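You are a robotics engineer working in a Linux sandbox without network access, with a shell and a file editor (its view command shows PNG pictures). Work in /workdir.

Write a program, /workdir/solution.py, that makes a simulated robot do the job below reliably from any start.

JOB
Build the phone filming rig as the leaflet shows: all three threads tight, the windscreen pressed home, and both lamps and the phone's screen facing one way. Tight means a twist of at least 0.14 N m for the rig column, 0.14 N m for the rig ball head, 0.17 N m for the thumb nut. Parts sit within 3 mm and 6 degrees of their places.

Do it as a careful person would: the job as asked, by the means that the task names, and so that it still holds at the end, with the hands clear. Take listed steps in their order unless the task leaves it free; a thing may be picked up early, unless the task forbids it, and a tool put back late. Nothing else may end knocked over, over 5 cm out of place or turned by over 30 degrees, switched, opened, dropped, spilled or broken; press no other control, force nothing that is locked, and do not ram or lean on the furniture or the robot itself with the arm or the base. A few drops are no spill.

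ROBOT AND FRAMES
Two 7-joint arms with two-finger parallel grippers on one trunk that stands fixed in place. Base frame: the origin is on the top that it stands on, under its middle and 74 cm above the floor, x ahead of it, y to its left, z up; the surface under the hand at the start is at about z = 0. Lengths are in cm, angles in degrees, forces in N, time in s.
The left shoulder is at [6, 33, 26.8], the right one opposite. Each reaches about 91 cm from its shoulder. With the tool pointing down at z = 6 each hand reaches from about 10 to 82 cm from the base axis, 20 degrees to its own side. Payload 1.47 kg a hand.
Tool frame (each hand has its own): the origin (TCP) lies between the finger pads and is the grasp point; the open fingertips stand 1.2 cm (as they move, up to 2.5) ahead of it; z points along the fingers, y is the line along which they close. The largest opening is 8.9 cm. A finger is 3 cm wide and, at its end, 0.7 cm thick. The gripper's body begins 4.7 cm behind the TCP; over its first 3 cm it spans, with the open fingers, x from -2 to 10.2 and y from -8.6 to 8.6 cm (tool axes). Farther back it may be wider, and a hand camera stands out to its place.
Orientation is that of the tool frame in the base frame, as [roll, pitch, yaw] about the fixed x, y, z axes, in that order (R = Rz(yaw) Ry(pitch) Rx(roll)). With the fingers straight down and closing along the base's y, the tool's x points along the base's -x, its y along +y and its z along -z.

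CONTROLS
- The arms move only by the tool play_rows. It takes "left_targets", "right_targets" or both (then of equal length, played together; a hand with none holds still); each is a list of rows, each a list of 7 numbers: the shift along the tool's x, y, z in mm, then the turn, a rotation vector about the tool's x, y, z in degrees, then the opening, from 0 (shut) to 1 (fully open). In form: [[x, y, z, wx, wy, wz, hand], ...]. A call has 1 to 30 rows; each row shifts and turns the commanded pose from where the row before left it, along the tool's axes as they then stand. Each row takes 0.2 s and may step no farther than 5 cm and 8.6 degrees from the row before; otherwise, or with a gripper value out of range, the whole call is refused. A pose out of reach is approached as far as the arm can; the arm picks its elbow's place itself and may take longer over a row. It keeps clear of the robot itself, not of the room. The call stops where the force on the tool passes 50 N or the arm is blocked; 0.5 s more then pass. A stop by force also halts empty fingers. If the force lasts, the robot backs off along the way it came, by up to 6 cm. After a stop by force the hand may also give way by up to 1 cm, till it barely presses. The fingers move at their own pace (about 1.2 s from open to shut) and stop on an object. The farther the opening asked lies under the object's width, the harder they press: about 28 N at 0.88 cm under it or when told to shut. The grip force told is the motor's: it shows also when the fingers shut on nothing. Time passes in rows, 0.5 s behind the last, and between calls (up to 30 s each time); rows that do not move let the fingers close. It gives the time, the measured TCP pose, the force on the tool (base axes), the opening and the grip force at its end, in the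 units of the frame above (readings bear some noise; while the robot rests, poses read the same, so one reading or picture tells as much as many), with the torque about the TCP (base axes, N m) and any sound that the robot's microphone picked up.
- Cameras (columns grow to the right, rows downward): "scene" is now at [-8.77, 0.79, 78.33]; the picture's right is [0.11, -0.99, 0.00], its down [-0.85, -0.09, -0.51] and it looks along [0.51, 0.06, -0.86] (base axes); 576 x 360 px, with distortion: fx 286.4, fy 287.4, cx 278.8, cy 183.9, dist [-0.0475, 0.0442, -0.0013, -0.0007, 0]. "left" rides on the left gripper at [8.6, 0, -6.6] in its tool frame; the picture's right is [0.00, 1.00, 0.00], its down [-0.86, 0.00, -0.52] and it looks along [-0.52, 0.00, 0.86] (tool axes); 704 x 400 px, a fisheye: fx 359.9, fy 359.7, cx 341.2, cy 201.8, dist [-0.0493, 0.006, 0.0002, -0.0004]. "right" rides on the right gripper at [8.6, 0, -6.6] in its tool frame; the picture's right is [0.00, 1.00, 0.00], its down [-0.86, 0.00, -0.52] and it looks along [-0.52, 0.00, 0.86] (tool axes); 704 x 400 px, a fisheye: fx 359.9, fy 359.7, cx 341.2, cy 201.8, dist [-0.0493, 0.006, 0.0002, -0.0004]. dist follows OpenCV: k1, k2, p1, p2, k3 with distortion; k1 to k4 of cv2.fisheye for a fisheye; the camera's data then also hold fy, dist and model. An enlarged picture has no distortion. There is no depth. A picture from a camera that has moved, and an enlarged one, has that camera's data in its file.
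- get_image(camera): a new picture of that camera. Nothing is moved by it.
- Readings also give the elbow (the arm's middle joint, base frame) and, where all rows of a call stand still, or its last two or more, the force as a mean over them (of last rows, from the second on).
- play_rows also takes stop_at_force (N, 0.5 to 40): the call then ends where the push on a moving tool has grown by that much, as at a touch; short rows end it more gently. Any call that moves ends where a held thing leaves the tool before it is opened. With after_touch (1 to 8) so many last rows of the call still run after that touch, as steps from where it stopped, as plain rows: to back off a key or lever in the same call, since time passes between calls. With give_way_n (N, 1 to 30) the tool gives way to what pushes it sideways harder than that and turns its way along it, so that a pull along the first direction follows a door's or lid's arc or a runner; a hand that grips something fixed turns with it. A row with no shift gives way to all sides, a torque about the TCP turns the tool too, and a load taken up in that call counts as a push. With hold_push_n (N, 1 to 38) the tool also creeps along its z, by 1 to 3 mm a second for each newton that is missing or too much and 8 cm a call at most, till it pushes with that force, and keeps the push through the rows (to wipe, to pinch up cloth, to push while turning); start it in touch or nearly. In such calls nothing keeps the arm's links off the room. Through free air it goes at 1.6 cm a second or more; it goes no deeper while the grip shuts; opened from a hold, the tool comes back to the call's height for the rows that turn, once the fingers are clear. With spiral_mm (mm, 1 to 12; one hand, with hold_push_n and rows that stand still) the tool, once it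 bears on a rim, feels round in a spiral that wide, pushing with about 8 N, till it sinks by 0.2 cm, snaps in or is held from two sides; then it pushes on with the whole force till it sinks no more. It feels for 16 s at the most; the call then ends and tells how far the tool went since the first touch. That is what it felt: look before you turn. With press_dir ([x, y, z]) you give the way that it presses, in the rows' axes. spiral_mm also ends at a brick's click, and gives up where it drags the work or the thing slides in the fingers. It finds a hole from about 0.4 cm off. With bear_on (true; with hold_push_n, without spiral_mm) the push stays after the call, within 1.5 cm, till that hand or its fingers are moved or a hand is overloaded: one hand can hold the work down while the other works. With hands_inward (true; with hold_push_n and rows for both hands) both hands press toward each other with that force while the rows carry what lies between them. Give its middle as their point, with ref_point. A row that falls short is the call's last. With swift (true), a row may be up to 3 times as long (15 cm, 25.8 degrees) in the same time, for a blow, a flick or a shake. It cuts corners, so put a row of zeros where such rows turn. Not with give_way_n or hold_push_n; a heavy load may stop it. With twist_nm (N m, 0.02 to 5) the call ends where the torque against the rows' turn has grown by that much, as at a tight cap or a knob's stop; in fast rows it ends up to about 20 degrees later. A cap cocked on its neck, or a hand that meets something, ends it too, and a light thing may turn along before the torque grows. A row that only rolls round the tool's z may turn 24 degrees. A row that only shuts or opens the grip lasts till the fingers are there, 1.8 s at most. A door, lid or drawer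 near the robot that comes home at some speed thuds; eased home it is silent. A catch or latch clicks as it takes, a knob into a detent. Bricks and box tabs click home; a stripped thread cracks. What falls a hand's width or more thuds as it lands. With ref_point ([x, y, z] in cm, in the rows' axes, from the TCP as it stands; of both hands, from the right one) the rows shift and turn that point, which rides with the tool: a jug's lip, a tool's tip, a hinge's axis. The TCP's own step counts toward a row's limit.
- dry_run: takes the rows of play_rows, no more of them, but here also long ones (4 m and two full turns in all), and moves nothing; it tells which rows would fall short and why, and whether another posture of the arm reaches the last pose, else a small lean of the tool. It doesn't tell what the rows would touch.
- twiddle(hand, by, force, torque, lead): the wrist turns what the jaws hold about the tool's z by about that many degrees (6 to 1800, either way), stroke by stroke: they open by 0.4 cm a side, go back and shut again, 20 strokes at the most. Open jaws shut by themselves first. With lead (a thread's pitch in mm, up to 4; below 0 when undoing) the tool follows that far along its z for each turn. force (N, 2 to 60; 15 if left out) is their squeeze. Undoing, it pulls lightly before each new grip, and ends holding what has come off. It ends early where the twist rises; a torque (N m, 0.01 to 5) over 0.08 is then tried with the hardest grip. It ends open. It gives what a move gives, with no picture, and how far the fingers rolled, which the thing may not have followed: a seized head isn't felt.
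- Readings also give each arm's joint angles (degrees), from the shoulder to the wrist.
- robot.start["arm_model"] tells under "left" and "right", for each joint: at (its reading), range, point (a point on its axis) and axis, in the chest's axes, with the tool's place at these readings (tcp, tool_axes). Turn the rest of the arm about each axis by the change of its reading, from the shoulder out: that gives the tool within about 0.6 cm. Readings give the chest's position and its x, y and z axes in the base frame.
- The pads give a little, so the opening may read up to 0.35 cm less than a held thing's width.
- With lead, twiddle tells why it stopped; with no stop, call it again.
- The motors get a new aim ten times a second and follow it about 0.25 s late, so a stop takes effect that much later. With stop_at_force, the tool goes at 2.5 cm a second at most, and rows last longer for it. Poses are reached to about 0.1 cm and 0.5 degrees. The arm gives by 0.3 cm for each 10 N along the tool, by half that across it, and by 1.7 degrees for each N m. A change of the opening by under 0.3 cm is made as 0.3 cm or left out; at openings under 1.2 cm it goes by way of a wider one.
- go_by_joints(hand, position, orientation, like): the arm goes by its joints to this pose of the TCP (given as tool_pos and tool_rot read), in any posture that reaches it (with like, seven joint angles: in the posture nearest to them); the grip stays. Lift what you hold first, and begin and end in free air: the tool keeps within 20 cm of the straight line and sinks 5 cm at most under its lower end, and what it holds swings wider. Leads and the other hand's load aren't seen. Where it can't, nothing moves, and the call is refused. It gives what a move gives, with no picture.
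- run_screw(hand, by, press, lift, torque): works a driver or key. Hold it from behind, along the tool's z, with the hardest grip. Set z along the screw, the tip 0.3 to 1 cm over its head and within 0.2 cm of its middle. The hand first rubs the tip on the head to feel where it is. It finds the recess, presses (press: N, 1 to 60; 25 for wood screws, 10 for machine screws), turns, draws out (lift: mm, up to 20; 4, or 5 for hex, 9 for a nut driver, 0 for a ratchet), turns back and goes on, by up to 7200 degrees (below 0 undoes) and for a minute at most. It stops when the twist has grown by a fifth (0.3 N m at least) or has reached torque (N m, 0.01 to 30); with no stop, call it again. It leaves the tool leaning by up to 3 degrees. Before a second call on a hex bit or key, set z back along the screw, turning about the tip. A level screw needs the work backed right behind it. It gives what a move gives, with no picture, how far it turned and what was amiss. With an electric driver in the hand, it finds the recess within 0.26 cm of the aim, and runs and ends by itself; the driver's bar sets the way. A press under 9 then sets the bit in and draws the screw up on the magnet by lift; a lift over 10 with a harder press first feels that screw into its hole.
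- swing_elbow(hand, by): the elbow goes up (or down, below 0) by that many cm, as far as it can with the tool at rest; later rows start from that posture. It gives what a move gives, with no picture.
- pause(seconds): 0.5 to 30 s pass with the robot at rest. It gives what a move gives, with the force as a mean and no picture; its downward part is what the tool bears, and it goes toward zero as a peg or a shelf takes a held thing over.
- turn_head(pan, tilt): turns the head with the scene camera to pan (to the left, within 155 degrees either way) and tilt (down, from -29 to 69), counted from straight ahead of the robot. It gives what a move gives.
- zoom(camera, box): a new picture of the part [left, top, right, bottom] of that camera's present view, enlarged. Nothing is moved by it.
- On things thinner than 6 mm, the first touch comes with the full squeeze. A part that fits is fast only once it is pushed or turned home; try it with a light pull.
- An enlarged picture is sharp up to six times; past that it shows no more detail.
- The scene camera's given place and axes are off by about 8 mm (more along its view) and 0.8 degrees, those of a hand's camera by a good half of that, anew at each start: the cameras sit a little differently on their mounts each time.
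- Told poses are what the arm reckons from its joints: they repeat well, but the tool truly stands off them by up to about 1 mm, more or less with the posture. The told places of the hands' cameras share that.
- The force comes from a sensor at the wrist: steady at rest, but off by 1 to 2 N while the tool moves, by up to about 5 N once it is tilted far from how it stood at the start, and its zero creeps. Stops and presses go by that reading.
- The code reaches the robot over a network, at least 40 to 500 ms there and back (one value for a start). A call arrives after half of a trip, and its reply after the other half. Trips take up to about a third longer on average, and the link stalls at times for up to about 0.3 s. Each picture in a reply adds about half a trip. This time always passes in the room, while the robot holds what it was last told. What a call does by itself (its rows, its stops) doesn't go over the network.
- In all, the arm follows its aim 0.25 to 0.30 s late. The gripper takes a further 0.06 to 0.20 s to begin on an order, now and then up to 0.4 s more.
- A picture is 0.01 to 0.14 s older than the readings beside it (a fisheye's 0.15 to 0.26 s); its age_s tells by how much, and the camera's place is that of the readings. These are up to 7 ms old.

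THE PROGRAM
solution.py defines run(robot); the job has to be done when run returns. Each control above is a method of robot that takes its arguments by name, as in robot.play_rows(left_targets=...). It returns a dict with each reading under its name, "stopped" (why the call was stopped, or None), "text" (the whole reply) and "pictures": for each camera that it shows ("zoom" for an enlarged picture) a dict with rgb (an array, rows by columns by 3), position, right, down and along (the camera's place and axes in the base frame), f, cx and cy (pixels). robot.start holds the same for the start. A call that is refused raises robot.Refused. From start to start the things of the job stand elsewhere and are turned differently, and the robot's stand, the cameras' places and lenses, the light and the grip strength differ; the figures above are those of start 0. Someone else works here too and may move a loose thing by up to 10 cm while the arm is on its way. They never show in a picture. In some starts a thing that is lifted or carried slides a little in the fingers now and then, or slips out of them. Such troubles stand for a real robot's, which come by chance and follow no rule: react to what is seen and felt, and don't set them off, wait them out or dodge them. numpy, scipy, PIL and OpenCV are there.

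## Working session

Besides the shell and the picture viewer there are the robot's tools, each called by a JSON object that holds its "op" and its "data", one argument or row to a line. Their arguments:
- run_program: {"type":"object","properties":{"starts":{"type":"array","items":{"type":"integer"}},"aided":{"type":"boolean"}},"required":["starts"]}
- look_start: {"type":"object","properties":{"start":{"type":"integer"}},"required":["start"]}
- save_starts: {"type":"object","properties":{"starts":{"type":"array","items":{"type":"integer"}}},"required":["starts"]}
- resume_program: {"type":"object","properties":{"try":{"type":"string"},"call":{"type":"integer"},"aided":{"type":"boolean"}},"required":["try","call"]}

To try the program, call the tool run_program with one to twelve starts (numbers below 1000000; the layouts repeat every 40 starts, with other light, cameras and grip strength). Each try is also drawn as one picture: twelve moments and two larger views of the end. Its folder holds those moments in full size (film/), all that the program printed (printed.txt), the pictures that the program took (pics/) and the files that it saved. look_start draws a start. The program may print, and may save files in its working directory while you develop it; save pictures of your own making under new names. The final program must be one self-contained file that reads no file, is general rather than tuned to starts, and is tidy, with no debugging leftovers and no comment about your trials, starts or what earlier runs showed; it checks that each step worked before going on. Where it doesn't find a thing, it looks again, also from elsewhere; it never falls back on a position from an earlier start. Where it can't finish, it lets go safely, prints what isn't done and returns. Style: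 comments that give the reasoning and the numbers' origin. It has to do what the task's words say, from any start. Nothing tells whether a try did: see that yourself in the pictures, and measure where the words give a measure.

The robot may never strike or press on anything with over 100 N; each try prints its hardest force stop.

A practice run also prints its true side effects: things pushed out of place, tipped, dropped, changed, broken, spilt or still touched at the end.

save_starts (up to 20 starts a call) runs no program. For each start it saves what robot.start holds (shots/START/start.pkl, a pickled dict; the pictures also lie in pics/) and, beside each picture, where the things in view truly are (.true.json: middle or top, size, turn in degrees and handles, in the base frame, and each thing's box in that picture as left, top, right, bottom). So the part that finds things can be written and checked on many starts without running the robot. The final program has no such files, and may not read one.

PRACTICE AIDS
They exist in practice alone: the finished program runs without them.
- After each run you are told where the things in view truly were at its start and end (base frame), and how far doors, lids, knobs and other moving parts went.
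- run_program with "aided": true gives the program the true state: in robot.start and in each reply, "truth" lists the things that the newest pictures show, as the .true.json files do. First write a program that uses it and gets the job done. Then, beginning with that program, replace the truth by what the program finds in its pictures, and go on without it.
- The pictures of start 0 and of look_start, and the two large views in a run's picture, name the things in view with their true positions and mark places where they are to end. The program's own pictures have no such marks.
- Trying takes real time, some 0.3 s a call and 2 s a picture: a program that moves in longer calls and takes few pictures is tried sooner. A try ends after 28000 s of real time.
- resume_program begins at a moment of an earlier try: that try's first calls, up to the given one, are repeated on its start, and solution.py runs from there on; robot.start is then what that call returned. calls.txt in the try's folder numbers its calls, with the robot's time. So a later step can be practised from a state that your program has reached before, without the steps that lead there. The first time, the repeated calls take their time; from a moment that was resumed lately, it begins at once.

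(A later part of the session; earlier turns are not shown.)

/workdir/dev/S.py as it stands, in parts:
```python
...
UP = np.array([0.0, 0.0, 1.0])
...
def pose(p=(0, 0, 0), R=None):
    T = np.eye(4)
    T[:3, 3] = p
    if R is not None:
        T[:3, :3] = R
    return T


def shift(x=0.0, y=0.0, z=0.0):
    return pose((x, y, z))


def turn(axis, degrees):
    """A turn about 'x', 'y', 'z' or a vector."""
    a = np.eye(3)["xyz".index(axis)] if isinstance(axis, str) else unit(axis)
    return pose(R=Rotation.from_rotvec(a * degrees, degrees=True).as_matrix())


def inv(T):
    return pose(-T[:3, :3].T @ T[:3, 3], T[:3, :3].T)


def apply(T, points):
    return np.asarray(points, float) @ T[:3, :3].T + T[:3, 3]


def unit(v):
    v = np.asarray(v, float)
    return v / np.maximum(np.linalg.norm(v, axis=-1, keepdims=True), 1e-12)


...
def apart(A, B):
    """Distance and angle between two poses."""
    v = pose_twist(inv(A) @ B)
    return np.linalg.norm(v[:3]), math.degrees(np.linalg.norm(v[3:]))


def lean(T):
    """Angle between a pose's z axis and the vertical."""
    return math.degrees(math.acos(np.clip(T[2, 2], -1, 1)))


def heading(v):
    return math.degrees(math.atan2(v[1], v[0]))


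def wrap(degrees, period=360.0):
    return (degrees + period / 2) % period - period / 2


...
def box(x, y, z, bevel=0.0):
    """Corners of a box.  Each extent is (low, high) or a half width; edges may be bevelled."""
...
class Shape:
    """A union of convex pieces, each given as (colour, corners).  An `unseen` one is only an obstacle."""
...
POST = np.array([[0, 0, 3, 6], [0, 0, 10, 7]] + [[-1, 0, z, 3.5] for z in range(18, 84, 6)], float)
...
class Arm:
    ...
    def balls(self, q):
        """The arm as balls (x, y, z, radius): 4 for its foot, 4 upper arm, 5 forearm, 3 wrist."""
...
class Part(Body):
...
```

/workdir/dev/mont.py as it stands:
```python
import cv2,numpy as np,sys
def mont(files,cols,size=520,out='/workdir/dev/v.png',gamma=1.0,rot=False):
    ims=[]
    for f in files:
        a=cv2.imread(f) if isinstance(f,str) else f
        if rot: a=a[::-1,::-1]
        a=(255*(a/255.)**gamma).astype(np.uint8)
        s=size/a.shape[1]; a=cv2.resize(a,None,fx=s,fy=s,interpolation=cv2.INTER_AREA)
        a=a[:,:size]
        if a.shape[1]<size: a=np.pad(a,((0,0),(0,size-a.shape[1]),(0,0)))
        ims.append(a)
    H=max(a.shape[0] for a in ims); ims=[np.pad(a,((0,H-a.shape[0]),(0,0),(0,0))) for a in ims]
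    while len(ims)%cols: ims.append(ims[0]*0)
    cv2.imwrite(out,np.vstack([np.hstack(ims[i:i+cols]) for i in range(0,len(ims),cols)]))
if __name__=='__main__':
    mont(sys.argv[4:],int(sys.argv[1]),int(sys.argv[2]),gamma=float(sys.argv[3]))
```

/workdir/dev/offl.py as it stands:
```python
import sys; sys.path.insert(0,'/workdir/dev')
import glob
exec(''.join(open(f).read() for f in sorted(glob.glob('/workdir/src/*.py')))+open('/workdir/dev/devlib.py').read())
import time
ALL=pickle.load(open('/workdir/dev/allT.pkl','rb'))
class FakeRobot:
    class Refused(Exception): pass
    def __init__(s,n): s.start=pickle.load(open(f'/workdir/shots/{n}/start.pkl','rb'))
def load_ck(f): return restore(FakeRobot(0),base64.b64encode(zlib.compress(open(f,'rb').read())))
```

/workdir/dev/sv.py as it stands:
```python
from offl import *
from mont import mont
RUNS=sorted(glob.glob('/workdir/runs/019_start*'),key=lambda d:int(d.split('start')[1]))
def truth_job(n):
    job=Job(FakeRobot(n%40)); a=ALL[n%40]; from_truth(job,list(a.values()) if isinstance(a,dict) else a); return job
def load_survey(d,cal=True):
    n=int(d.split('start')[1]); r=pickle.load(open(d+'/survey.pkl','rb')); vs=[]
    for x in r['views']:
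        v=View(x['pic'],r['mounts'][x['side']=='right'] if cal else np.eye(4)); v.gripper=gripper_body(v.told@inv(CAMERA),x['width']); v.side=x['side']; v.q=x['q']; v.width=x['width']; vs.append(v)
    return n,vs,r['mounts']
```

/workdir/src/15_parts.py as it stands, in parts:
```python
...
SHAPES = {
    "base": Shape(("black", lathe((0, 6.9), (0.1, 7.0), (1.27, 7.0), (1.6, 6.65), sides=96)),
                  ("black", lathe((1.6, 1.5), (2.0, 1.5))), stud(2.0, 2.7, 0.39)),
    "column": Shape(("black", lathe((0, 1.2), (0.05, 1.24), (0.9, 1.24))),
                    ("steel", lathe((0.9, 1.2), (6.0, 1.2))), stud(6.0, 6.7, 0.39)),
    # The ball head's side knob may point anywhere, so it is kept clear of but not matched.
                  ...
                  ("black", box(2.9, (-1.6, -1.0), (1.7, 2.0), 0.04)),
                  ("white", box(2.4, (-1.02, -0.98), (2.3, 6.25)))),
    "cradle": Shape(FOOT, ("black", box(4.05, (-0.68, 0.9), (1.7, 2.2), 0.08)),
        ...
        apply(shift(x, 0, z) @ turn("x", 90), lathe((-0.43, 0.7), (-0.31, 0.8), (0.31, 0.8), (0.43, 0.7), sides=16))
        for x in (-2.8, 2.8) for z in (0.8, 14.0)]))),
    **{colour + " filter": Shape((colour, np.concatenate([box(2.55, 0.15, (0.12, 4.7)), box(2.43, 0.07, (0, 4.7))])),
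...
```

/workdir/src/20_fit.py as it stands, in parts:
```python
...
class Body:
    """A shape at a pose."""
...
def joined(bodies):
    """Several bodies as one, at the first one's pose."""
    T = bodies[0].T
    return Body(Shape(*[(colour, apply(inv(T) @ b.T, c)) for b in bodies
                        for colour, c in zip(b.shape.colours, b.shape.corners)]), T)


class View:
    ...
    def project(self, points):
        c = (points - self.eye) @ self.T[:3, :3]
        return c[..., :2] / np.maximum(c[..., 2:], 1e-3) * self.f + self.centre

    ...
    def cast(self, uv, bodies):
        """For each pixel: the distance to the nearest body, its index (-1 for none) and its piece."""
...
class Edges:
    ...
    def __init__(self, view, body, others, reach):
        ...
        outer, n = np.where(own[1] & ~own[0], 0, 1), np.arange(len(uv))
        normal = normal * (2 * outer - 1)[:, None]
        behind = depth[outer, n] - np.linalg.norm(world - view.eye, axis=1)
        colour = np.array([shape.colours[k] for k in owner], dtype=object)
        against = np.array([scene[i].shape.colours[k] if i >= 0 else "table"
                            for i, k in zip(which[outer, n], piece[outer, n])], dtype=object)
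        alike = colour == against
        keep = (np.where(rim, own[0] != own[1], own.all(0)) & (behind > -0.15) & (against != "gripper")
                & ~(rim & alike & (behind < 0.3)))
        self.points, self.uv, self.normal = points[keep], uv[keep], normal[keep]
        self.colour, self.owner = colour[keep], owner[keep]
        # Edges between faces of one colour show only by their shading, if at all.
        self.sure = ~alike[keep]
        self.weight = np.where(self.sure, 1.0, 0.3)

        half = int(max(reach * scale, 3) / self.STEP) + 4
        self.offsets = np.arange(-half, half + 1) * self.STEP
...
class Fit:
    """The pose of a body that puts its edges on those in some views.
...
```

View /workdir/dev/v.png

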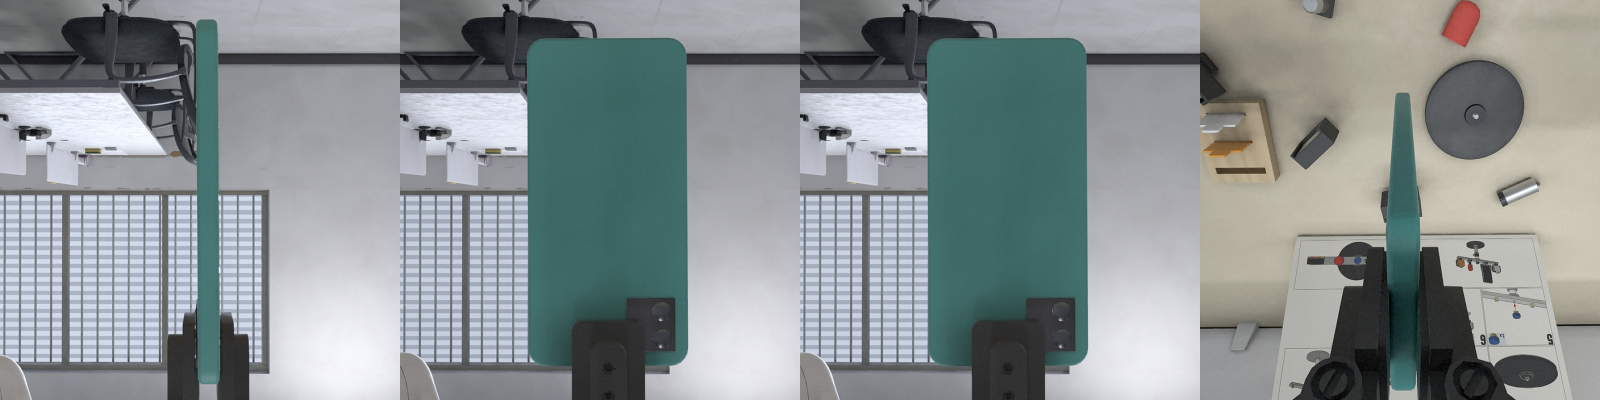

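```bash
cd /workdir && python3 - <<'EOF'
import re
p='src/15_parts.py'; s=open(p).read()
s=s.replace('''                  ("white", box(2.4, (-1.02, -0.98), (2.3, 6.25)))),''','''                  ("panel", box(2.4, (-1.02, -0.98), (2.3, 6.25)))),''')
s=s.replace('''        for x in (-2.8, 2.8) for z in (0.8, 14.0)]))),''','''        for x in (-2.8, 2.8) for z in (0.8, 14.0)])),
        ("screen", box(3.2, (-0.44, -0.42), (0.4, 14.4))), ("screen", box((0.85, 3.05), (0.42, 0.44), (11.8, 14.2)))),''')
s+='''
# Where the wooden rack holds its things.
RACK = {"white filter": shift(0, -4.5, 1.6), "orange filter": shift(0, -0.5, 1.6), "phone": shift(0, 4.0, 0.6)}
EMPTY_RACK = Shape(("wood", box(4.8, 6.0, (0, 2.6))))
# The leaflet is a card that leans on a prop, and a partition stands behind it.
LEAFLET = Shape(("paper", np.array([[x, y, z] for x in (-21, 21) for y, z in ((-9.65, 0), (9.65, 0), (3.7, 26.5))])))
PARTITION = Shape(("paper", box(80, (0, 3), (0, 36))))
'''
open(p,'w').write(s)
p='src/20_fit.py'; s=open(p).read()
s=s.replace('''                & ~(rim & alike & (behind < 0.3)))''','''                & ~(rim & alike & (behind < 0.3)) & (colour != "screen"))''')
open(p,'w').write(s)
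EOF
cat > src/35_find.py <<'EOF'


# ---------------------------------------------------------------- finding things on the table

# Colours against the table's, so that they hold in any light: the ranges of log brightness,
# log red over green and log blue over green, as read off the parts in pictures.
COLOURS = {
    "table": ((-0.7, 0.7), (-0.04, 0.04), (-0.045, 0.045)),
    "black": ((-9, -0.65), (-0.2, 0.1), (-0.15, 0.3)),
    "screen": ((-9, -0.5), (-0.2, 0.7), (-1.0, 0.3)),
    "steel": ((-0.9, 9), (-0.2, 0.02), (0.04, 0.3)),
    "white": ((-0.7, 9), (-0.15, 0.02), (0.025, 0.25)),
    "paper": ((-0.7, 9), (-0.07, 0.0), (0.04, 0.12)),
    "panel": ((-0.8, 0.3), (-0.03, 0.07), (-0.25, 0.02)),
    "wood": ((-1.1, 0.3), (0.04, 0.2), (-0.3, -0.04)),
    "brass": ((-1.5, 9), (-0.05, 0.22), (-1.2, -0.18)),
    "orange": ((-2, 9), (0.22, 0.7), (-1.5, -0.25)),
    "red": ((-9, 9), (0.6, 9), (-0.3, 0.3)),
    "blue": ((-9, 9), (-9, -0.2), (0.4, 9)),
    "teal": ((-9, 9), (-9, -0.3), (-0.2, 0.3)),
}
COLOUR_INDEX = {name: i for i, name in enumerate(COLOURS)}
CELL = 0.5
# All of the table that the arms reach, as a grid of points.
GRID = np.stack(np.meshgrid(np.arange(-15, 90, CELL), np.arange(-80, 80, CELL), indexing="ij"), -1)


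def table_colour(views):
    """The middle colour right in front of the robot, where the table fills most of any picture."""
    points = np.array([[x, y, 0] for x in range(14, 46) for y in range(-25, 26)], float)
    pixels = [(v, v.project(points)) for v in views]
    return np.median(np.concatenate([v.smooth[tuple(uv[v.inside(uv)].astype(int).T[::-1])] for v, uv in pixels]), 0)


def rests(shape, spins):
    """The poses in which a shape can lie on the table, but for its yaw.  The upright one is first."""
    planes, found = ConvexHull(shape.all_corners).equations, []
    for down in (-UP, [0, 1, 0], [0, -1, 0], [1, 0, 0], [-1, 0, 0], UP):
        for _ in range(3):  # it settles on the face of its hull that lies under its middle
            slope = np.maximum(planes[:, :3] @ down, 1e-9)
            down = planes[(-(planes[:, :3] @ shape.middle + planes[:, 3]) / slope).argmin(), :3]
        if all((spin[:3, :3] @ down) @ -T[2, :3] < 0.95 for T in found for spin in spins):
            T = pose(R=Rotation.align_vectors([-UP], [down])[0].as_matrix())
            found.append(shift(*-apply(T, shape.middle)[:2], -apply(T, shape.all_corners)[:, 2].min()) @ T)
    return found


class Sighting:
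    """A wide view, with how well each pixel suits each colour, and which pixels show the robot."""

    STRIDE = 6  # masks are made on every sixth pixel

    def __init__(self, view, table, balls):
        self.view = view
        c = np.log((view.smooth + 4) / (table + 4), dtype=np.float32)
        measures = (c[..., 1], c[..., 0] - c[..., 1], c[..., 2] - c[..., 1])
        self.suits = np.empty(c.shape[:2] + (len(COLOURS),), np.uint8)
        for i, ranges in enumerate(COLOURS.values()):
            inside = [np.minimum(m - low, high - m) / soft for m, (low, high), soft in zip(measures, ranges, (0.2, 0.025, 0.03))]
            self.suits[..., i] = 255 * np.clip(0.5 + np.minimum.reduce(inside), 0, 1)
        self.uv = np.stack(np.meshgrid(*[np.arange(0.0, n, self.STRIDE) for n in view.size]), -1)
        self.masks = {}
        to = balls[:, :3] - view.eye
        along = view.rays(self.uv) @ to.T
        self.robot = ((to ** 2).sum(1) - np.maximum(along, 0) ** 2 < balls[:, 3] ** 2).any(-1) | self.covered(view.gripper)

    def covered(self, body):
        key = id(body.shape), body.T.tobytes()
        if key not in self.masks:
            self.masks[key] = self.view.cast(self.uv.reshape(-1, 2), [body])[1].reshape(self.uv.shape[:2]) == 0
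        return self.masks[key]

    def clear(self, known):
        """The pixels in which neither the robot nor a known thing can hide something."""
        hidden = np.logical_or.reduce([self.robot] + [self.covered(b) for b in known])
        return cv2.dilate(hidden.astype(np.uint8), np.ones((3, 3), np.uint8)) == 0

    def read(self, uv, clear):
        """The colours' shares at these pixels, and which pixels count."""
        u, v = np.moveaxis(uv.clip(0, self.view.size - 1).round().astype(int), -1, 0)
        valid = self.view.inside(uv) & clear[v // self.STRIDE, u // self.STRIDE]
        return self.suits[v, u] * (valid[..., None] / np.float32(255)), valid


class Chart:
    """What some sightings show over the table, beside the known things."""

    HEIGHT = 9  # all but the leaflet and the phone are lower

    def __init__(self, sightings, known):
        self.sightings, self.known = sightings, known
        self.clear = [s.clear(known) for s in sightings]
        self.layer = functools.cache(self._layer)

    def _layer(self, z):
        """At a height: each colour's mean share, and how free a point is.  It is free if any view sees table through it."""
        points = np.dstack([GRID, np.full(GRID.shape[:2], z)])
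        total, free, count = 0, 0, 0
        for sighting, clear in zip(self.sightings, self.clear):
            suits, valid = sighting.read(sighting.view.project(points), clear)
            total, free, count = total + suits, np.maximum(free, suits[..., 0]), count + valid
        mean = total / np.maximum(count, 1).astype(np.float32)[..., None]
        return np.moveaxis(mean - mean[..., :1], -1, 0).copy(), np.where(count, free, 0.5).astype(np.float32)

    def probes(self, body):
        """Points of a body as seen from above, with their colours and weights, and points all round it."""
        rng = np.random.default_rng(0)
        cloud, found = body.cloud(), []
        for x, y in ((0, 0), (25, 0), (-25, 0), (0, 25), (0, -25)):
            eye = np.array([x, y, 50.0])
            rays = unit(cloud[rng.integers(len(cloud), size=200)] + rng.normal(0, 0.3, (200, 3)) - eye)
            depth, piece = body.shape.cast(apply(inv(body.T), eye), rays @ body.T[:3, :3])
            found += [(eye + r * (d + 0.15), body.shape.colours[k]) for r, d, k in zip(rays, depth, piece) if k >= 0]
        inner = []
        for colour in sorted({c for _, c in found}):  # the small patches of colour tell the most
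            points = np.array([p for p, c in found if c == colour and p[2] < self.HEIGHT]).reshape(-1, 3)
            inner += [(p, COLOUR_INDEX[colour]) for p in rng.permutation(points)[:int(1.2 * len(points) ** 0.5)]]
        outline = cloud[ConvexHull(cloud[:, :2]).vertices, :2]
        sides = np.roll(outline, -1, 0) - outline
        lengths = np.linalg.norm(sides, axis=1)
        at = np.linspace(0, lengths.sum(), 24, endpoint=False)
        k = np.searchsorted(lengths.cumsum(), at, "right")
        ring = outline[k] + unit(sides[k]) * (at - lengths.cumsum()[k] + lengths[k])[:, None] + unit(sides[k])[:, ::-1] * [0.8, -0.8]
        return inner, np.c_[ring, np.full(len(ring), min(cloud[:, 2].max() / 2, 2))]

    def guesses(self, shape, rest, period, count):
        """The likeliest poses: the shape's colours inside it and bare table round it."""
        inner, ring = self.probes(Body(shape, rest))
        terms = ([(p, self.layer(round(p[2]))[0][c], 1 / len(inner)) for p, c in inner]
                 + [(p, self.layer(round(p[2]))[1], 0.7 / len(ring)) for p in ring])
        step = min(15, math.degrees(1.2 / np.linalg.norm(ring[:, :2], axis=1).max()))  # the rim moves 1.2 cm
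        (nx, ny), found = GRID.shape[:2], []
        for yaw in np.arange(0, period, step):
            score, R = np.zeros((nx, ny), np.float32), turn("z", yaw)
            for p, layer, weight in terms:
                i, j = (apply(R, p)[:2] / CELL).round().astype(int)
                score[max(-i, 0):nx - max(i, 0), max(-j, 0):ny - max(j, 0)] += \
                    np.float32(weight) * layer[max(i, 0):nx + min(i, 0), max(j, 0):ny + min(j, 0)]
            for _ in range(3):
                i, j = np.unravel_index(score.argmax(), score.shape)
                found.append((float(score[i, j]), shift(*GRID[i, j]) @ R @ rest))
                score[max(i - 6, 0):i + 7, max(j - 6, 0):j + 7] = -1
        best = []
        for score, T in sorted(found, key=lambda f: -f[0]):
            middle = apply(T, shape.middle)
            if len(best) < count and all(np.linalg.norm(apply(B, shape.middle) - middle) > 2
                                         or abs(wrap(apart(B, T)[1], period)) > 35 for _, B in best):
                best.append((score, T))
        return best

    def shares(self, body):
        """For each sighting: the part of a body that it shows, and how well the colours there suit it."""
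        cloud = body.cloud()[::max(len(body.shape.cloud()) // 300, 1)]
        colours = np.array([COLOUR_INDEX[c] for c in body.shape.colours])
        for sighting, clear in zip(self.sightings, self.clear):
            uv = sighting.view.project(cloud + 0.12 * (body.middle() - cloud))
            suits, valid = sighting.read(uv, clear)
            _, which, piece = sighting.view.cast(uv, [body])
            hit = np.nonzero(valid & (which == 0))[0]
            yield valid.mean(), suits[hit, colours[piece[hit]]].mean() if len(hit) else 0.0

    def confirm(self, shape, T):
        """Fits a guess to the edges.  Gives the pose, and from 0 to 1 how well edges and colours bear it out."""
        body = Body(shape, T)
        shown = np.array([s for s, _ in self.shares(body)])
        order = np.argsort([np.linalg.norm(s.view.eye - body.middle()) / max(f, 0.01) for s, f in zip(self.sightings, shown)])
        use = [i for i in order[:4] if shown[i] > 0.5]
        if not use:
            return 0.0, T
        fit = Fit([self.sightings[i].view for i in use], body, self.known, pose(body.middle()),
                  [0.45, 0.45, 0.1, 0.5, 0.5, min(8, 40 / shape.radius)])
        colour = np.array([c for _, c in self.shares(Body(shape, fit.T))])[use].mean()
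        self.last = fit.quality, colour, len(use)
        return fit.quality * colour, fit.T
EOF
cat > dev/t9.py <<'EOF'
from sv import *
def sightings(n,vs,job):
    tab={s:table_colour([v for v in vs if v.side==s]) for s in('left','right')}
    return [Sighting(v,tab[v.side],np.concatenate([POST]+[h.arm.balls(q)[:13] for h,q in zip(job.hands,v.q)])) for v in vs]
FULL=joined([Body(EMPTY_RACK,np.eye(4))]+[Body(SHAPES[n],T) for n,T in RACK.items()]).shape
if __name__=='__main__':
  for k in SHAPES:
    print(k,[(round(lean(T)),(-T[2,:3]).round(1).tolist(),round(T[2,3],2)) for T in rests(SHAPES[k],Part(k,np.eye(4)).spins)])
  for d in RUNS[int(sys.argv[1]):int(sys.argv[2])]:
    n,vs,_=load_survey(d); job=truth_job(n); t=time.time(); S=sightings(n,vs,job); known=[]; print('==',n,round(time.time()-t,1))
    for name,shape,rest,period,tr in [('leaflet',LEAFLET,np.eye(4),360,[job.fixed[0]]),('base',SHAPES['base'],np.eye(4),1,[job.parts['base']]),('rack',FULL,np.eye(4),360,[job.fixed[1]])]+[
        (k,SHAPES[k],rests(SHAPES[k],Part(k,np.eye(4)).spins)[r],per,[p for p in job.parts.values() if p.kind==k]) for k,r,per in(('bar',0,180),('lamp',0,360),('lamp',0,360),('cradle',0,360),('ball head',1,360),('microphone',0,90),('column',1,360),('windscreen',1,360),('nut',0,1))]:
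        t=time.time(); ch=Chart(S,known); G=ch.guesses(shape,rest,period,4); t1=time.time()-t; out=[]
        for sc,T in G:
            ch.last=(0,0,0); q,F=ch.confirm(shape,T); b=min(tr,key=lambda b:np.linalg.norm(b.middle()-apply(F,shape.middle)))
            ax=2 if lean(F)>45 else 0
            out.append((q,F,'%.2f>%.2f/%.2f/%d d%.1f a%d'%(sc,*ch.last,np.linalg.norm((apply(b.T,shape.middle)-apply(F,shape.middle))[:2]),wrap(heading(F[:3,ax])-heading(b.T[:3,ax]),period))))
        best=max(out,key=lambda o:o[0]); known.append(Body(shape,best[1]))
        print('%-10s %.1f %.1f'%(name,t1,time.time()-t),' | '.join(('*' if o is best else '')+o[2] for o in out))
EOF
cd dev && python3 t9.py 0 2
```

```text
base [(0, [-0.0, -0.0, -1.0], np.float64(0.0)), (180, [0.0, -0.0, 1.0], np.float64(2.7))]
column [(0, [-0.0, -0.0, -1.0], np.float64(0.0)), (90, [-0.1, 1.0, 0.0], np.float64(1.24)), (180, [0.0, -0.0, 1.0], np.float64(6.7))]
ball head [(0, [-0.0, -0.0, -1.0], np.float64(0.0)), (88, [0.1, 1.0, -0.0], np.float64(1.74)), (180, [0.0, -0.0, 1.0], np.float64(7.9))]
bar [(0, [-0.0, -0.0, -1.0], np.float64(-0.0)), (130, [-0.0, 0.8, 0.6], np.float64(1.82)), (180, [0.0, -0.0, 1.0], np.float64(2.4))]
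nut [(0, [-0.0, -0.0, -1.0], np.float64(0.0)), (90, [-0.1, 1.0, -0.0], np.float64(1.17)), (180, [0.0, -0.0, 1.0], np.float64(2.1))]
lamp [(0, [-0.0, -0.0, -1.0], np.float64(-0.0)), (91, [-0.0, 1.0, 0.0], np.float64(1.33)), (90, [-0.0, -1.0, -0.0], np.float64(1.6)), (90, [1.0, -0.0, -0.0], np.float64(2.9)), (90, [-1.0, -0.0, -0.0], np.float64(2.9)), (180, [0.0, -0.0, 1.0], np.float64(6.7))]
cradle [(0, [-0.0, -0.0, -1.0], np.float64(-0.0)), (94, [-0.0, 1.0, 0.1], np.float64(1.42)), (98, [-0.0, -1.0, 0.1], np.float64(1.51)), (90, [1.0, -0.0, -0.0], np.float64(4.05)), (90, [-1.0, -0.0, -0.0], np.float64(4.05))]
microphone [(0, [-0.0, -0.0, -1.0], np.float64(-0.0)), (94, [-0.0, 1.0, 0.1], np.float64(1.4)), (180, [0.0, -0.0, 1.0], np.float64(7.6))]
windscreen [(0, [-0.0, -0.0, -1.0], np.float64(0.0)), (90, [-0.1, 1.0, -0.0], np.float64(1.7)), (180, [0.0, -0.0, 1.0], np.float64(4.7))]
phone [(0, [-0.0, -0.0, -1.0], np.float64(0.01)), (90, [-0.0, 1.0, -0.0], np.float64(0.43)), (90, [-0.0, -1.0, -0.0], np.float64(0.44)), (90, [1.0, -0.0, -0.0], np.float64(3.61)), (90, [-1.0, -0.0, -0.0], np.float64(3.61)), (180, [0.0, -0.0, 1.0], np.float64(14.81))]
white filter [(0, [-0.0, -0.0, -1.0], np.float64(0.0)), (90, [-0.0, 1.0, -0.0], np.float64(0.15)), (90, [1.0, -0.0, -0.0], np.float64(2.55)), (180, [0.0, -0.0, 1.0], np.float64(6.4))]
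orange filter [(0, [-0.0, -0.0, -1.0], np.float64(0.0)), (90, [-0.0, 1.0, -0.0], np.float64(0.15)), (90, [1.0, -0.0, -0.0], np.float64(2.55)), (180, [0.0, -0.0, 1.0], np.float64(6.4))]
== 81 0.4
leaflet    0.6 1.0 *1.33>0.78/0.84/4 d0.5 a0 | 1.33>0.47/0.76/4 d5.4 a179 | 1.26>0.65/0.84/4 d0.3 a179 | 1.25>0.46/0.74/4 d6.0 a179
base       0.3 0.5 *1.51>0.99/1.00/4 d0.1 a0 | 0.81>0.08/0.75/4 d3.0 a0 | 0.80>0.07/0.76/4 d3.0 a0
rack       0.8 1.0 *1.28>0.89/0.88/2 d0.1 a0 | 0.97>0.71/0.65/2 d0.9 a-179 | 0.89>0.36/0.38/2 d1.2 a36 | 0.89>0.43/0.41/2 d0.3 a78
bar        0.4 0.6 *1.42>0.98/0.92/4 d0.1 a0 | 1.17>0.64/0.80/4 d3.9 a0 | 1.11>0.67/0.81/4 d3.2 a0 | 1.08>0.30/0.91/2 d98.3 a88
lamp       0.5 0.7 1.26>0.64/0.79/4 d0.1 a179 | *1.22>0.99/0.99/4 d0.1 a0 | 1.14>0.72/0.67/2 d0.2 a174 | 1.14>1.00/0.93/2 d0.1 a0
lamp       0.5 0.6 1.14>0.72/0.67/2 d0.2 a174 | *1.14>1.00/0.93/2 d0.1 a0 | 1.08>0.52/0.63/4 d20.3 a102 | 1.03>0.24/0.58/1 d32.0 a31
cradle     0.5 0.7 1.21>0.78/0.96/4 d0.2 a-179 | *1.19>0.99/1.00/4 d0.0 a0 | 1.04>0.42/0.80/1 d110.9 a8 | 0.95>0.36/0.67/1 d110.2 a-171
ball head  0.4 0.5 *1.37>0.94/0.87/4 d0.1 a0 | 1.18>0.67/0.67/4 d1.6 a-176 | 1.05>0.31/0.76/1 d42.6 a149 | 1.04>0.50/0.69/4 d0.9 a-35
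microphone 0.5 0.6 1.21>0.07/0.81/1 d58.8 a-38 | 1.20>0.22/0.86/1 d62.7 a-38 | 1.14>0.18/0.75/1 d65.5 a-38 | *1.14>0.34/0.81/1 d70.8 a-8
column     0.2 0.3 1.14>0.49/0.80/2 d48.8 a-145 | 1.14>0.52/0.96/1 d88.4 a163 | 1.13>0.36/0.82/3 d48.5 a-143 | *1.13>0.87/0.77/4 d0.2 a0
windscreen 0.2 0.4 1.57>0.89/0.95/4 d0.5 a-94 | *1.57>0.98/1.00/4 d0.1 a90 | 1.45>0.84/0.92/4 d0.4 a-75 | 1.37>0.64/0.85/4 d0.3 a60
nut        0.2 0.2 *1.41>1.00/0.91/4 d0.1 a0 | 0.60>0.81/0.00/4 d4.7 a0 | 0.58>0.00/0.00/0 d58.2 a0
== 82 0.3
leaflet    0.6 0.9 1.37>0.22/0.80/4 d3.9 a171 | *1.32>0.85/0.86/4 d0.2 a0 | 1.32>0.48/0.77/4 d6.6 a-179 | 1.27>0.51/0.79/4 d5.2 a0
base       0.2 0.4 *1.53>0.98/0.99/4 d0.1 a0 | 0.87>0.50/0.94/4 d1.0 a0 | 0.82>0.12/0.76/4 d2.8 a0
rack       0.8 1.1 *1.34>0.90/0.85/2 d0.1 a0 | 0.96>0.64/0.57/2 d0.1 a179 | 0.92>0.37/0.41/2 d1.0 a84 | 0.90>0.29/0.39/2 d1.6 a42
bar        0.3 0.6 *1.37>0.97/0.90/4 d0.1 a0 | 1.16>0.67/0.76/4 d4.0 a0 | 1.13>0.67/0.74/4 d3.4 a0 | 1.09>0.40/0.87/1 d87.5 a-70
lamp       0.5 0.7 *1.24>0.98/0.94/4 d0.1 a0 | 1.19>0.74/0.84/4 d0.1 a179 | 1.17>0.70/0.71/4 d0.5 a179 | 1.11>0.97/0.95/4 d0.1 a0
lamp       0.5 0.7 1.17>0.70/0.71/4 d0.5 a179 | 1.11>0.97/0.95/4 d0.1 a0 | 0.99>0.52/0.73/4 d15.1 a-123 | *0.96>0.98/0.94/4 d0.1 a0
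cradle     0.5 0.7 *1.45>0.99/1.00/4 d0.1 a0 | 1.41>0.66/0.90/4 d0.3 a179 | 0.87>0.24/0.76/1 d60.4 a-91 | 0.85>0.17/0.70/1 d59.5 a55
ball head  0.3 0.5 *1.33>0.90/0.88/4 d0.1 a0 | 1.13>0.63/0.67/4 d1.8 a-177 | 1.02>0.30/0.73/1 d51.3 a139 | 1.01>0.59/0.72/4 d0.8 a-25
microphone 0.5 0.6 1.29>0.07/0.89/1 d41.7 a-13 | *1.18>0.93/0.80/4 d0.1 a-4 | 1.18>0.30/0.79/1 d54.2 a-16 | 1.18>0.21/0.81/1 d40.0 a31
column     0.2 0.3 *1.28>0.83/0.66/4 d0.5 a0 | 1.17>0.21/0.98/1 d63.4 a150 | 1.16>0.46/0.76/1 d49.1 a105 | 1.16>0.62/0.76/2 d48.4 a-98
windscreen 0.2 0.3 *1.57>1.00/0.99/4 d0.0 a90 | 1.49>0.89/0.97/4 d0.6 a-88 | 1.31>0.55/0.80/4 d0.7 a-130 | 1.29>0.76/0.86/4 d0.2 a115
nut        0.1 0.2 *1.37>0.98/0.86/4 d0.0 a0 | 0.57>0.00/0.00/0 d25.1 a0 | 0.55>0.00/0.00/0 d47.4 a0
```

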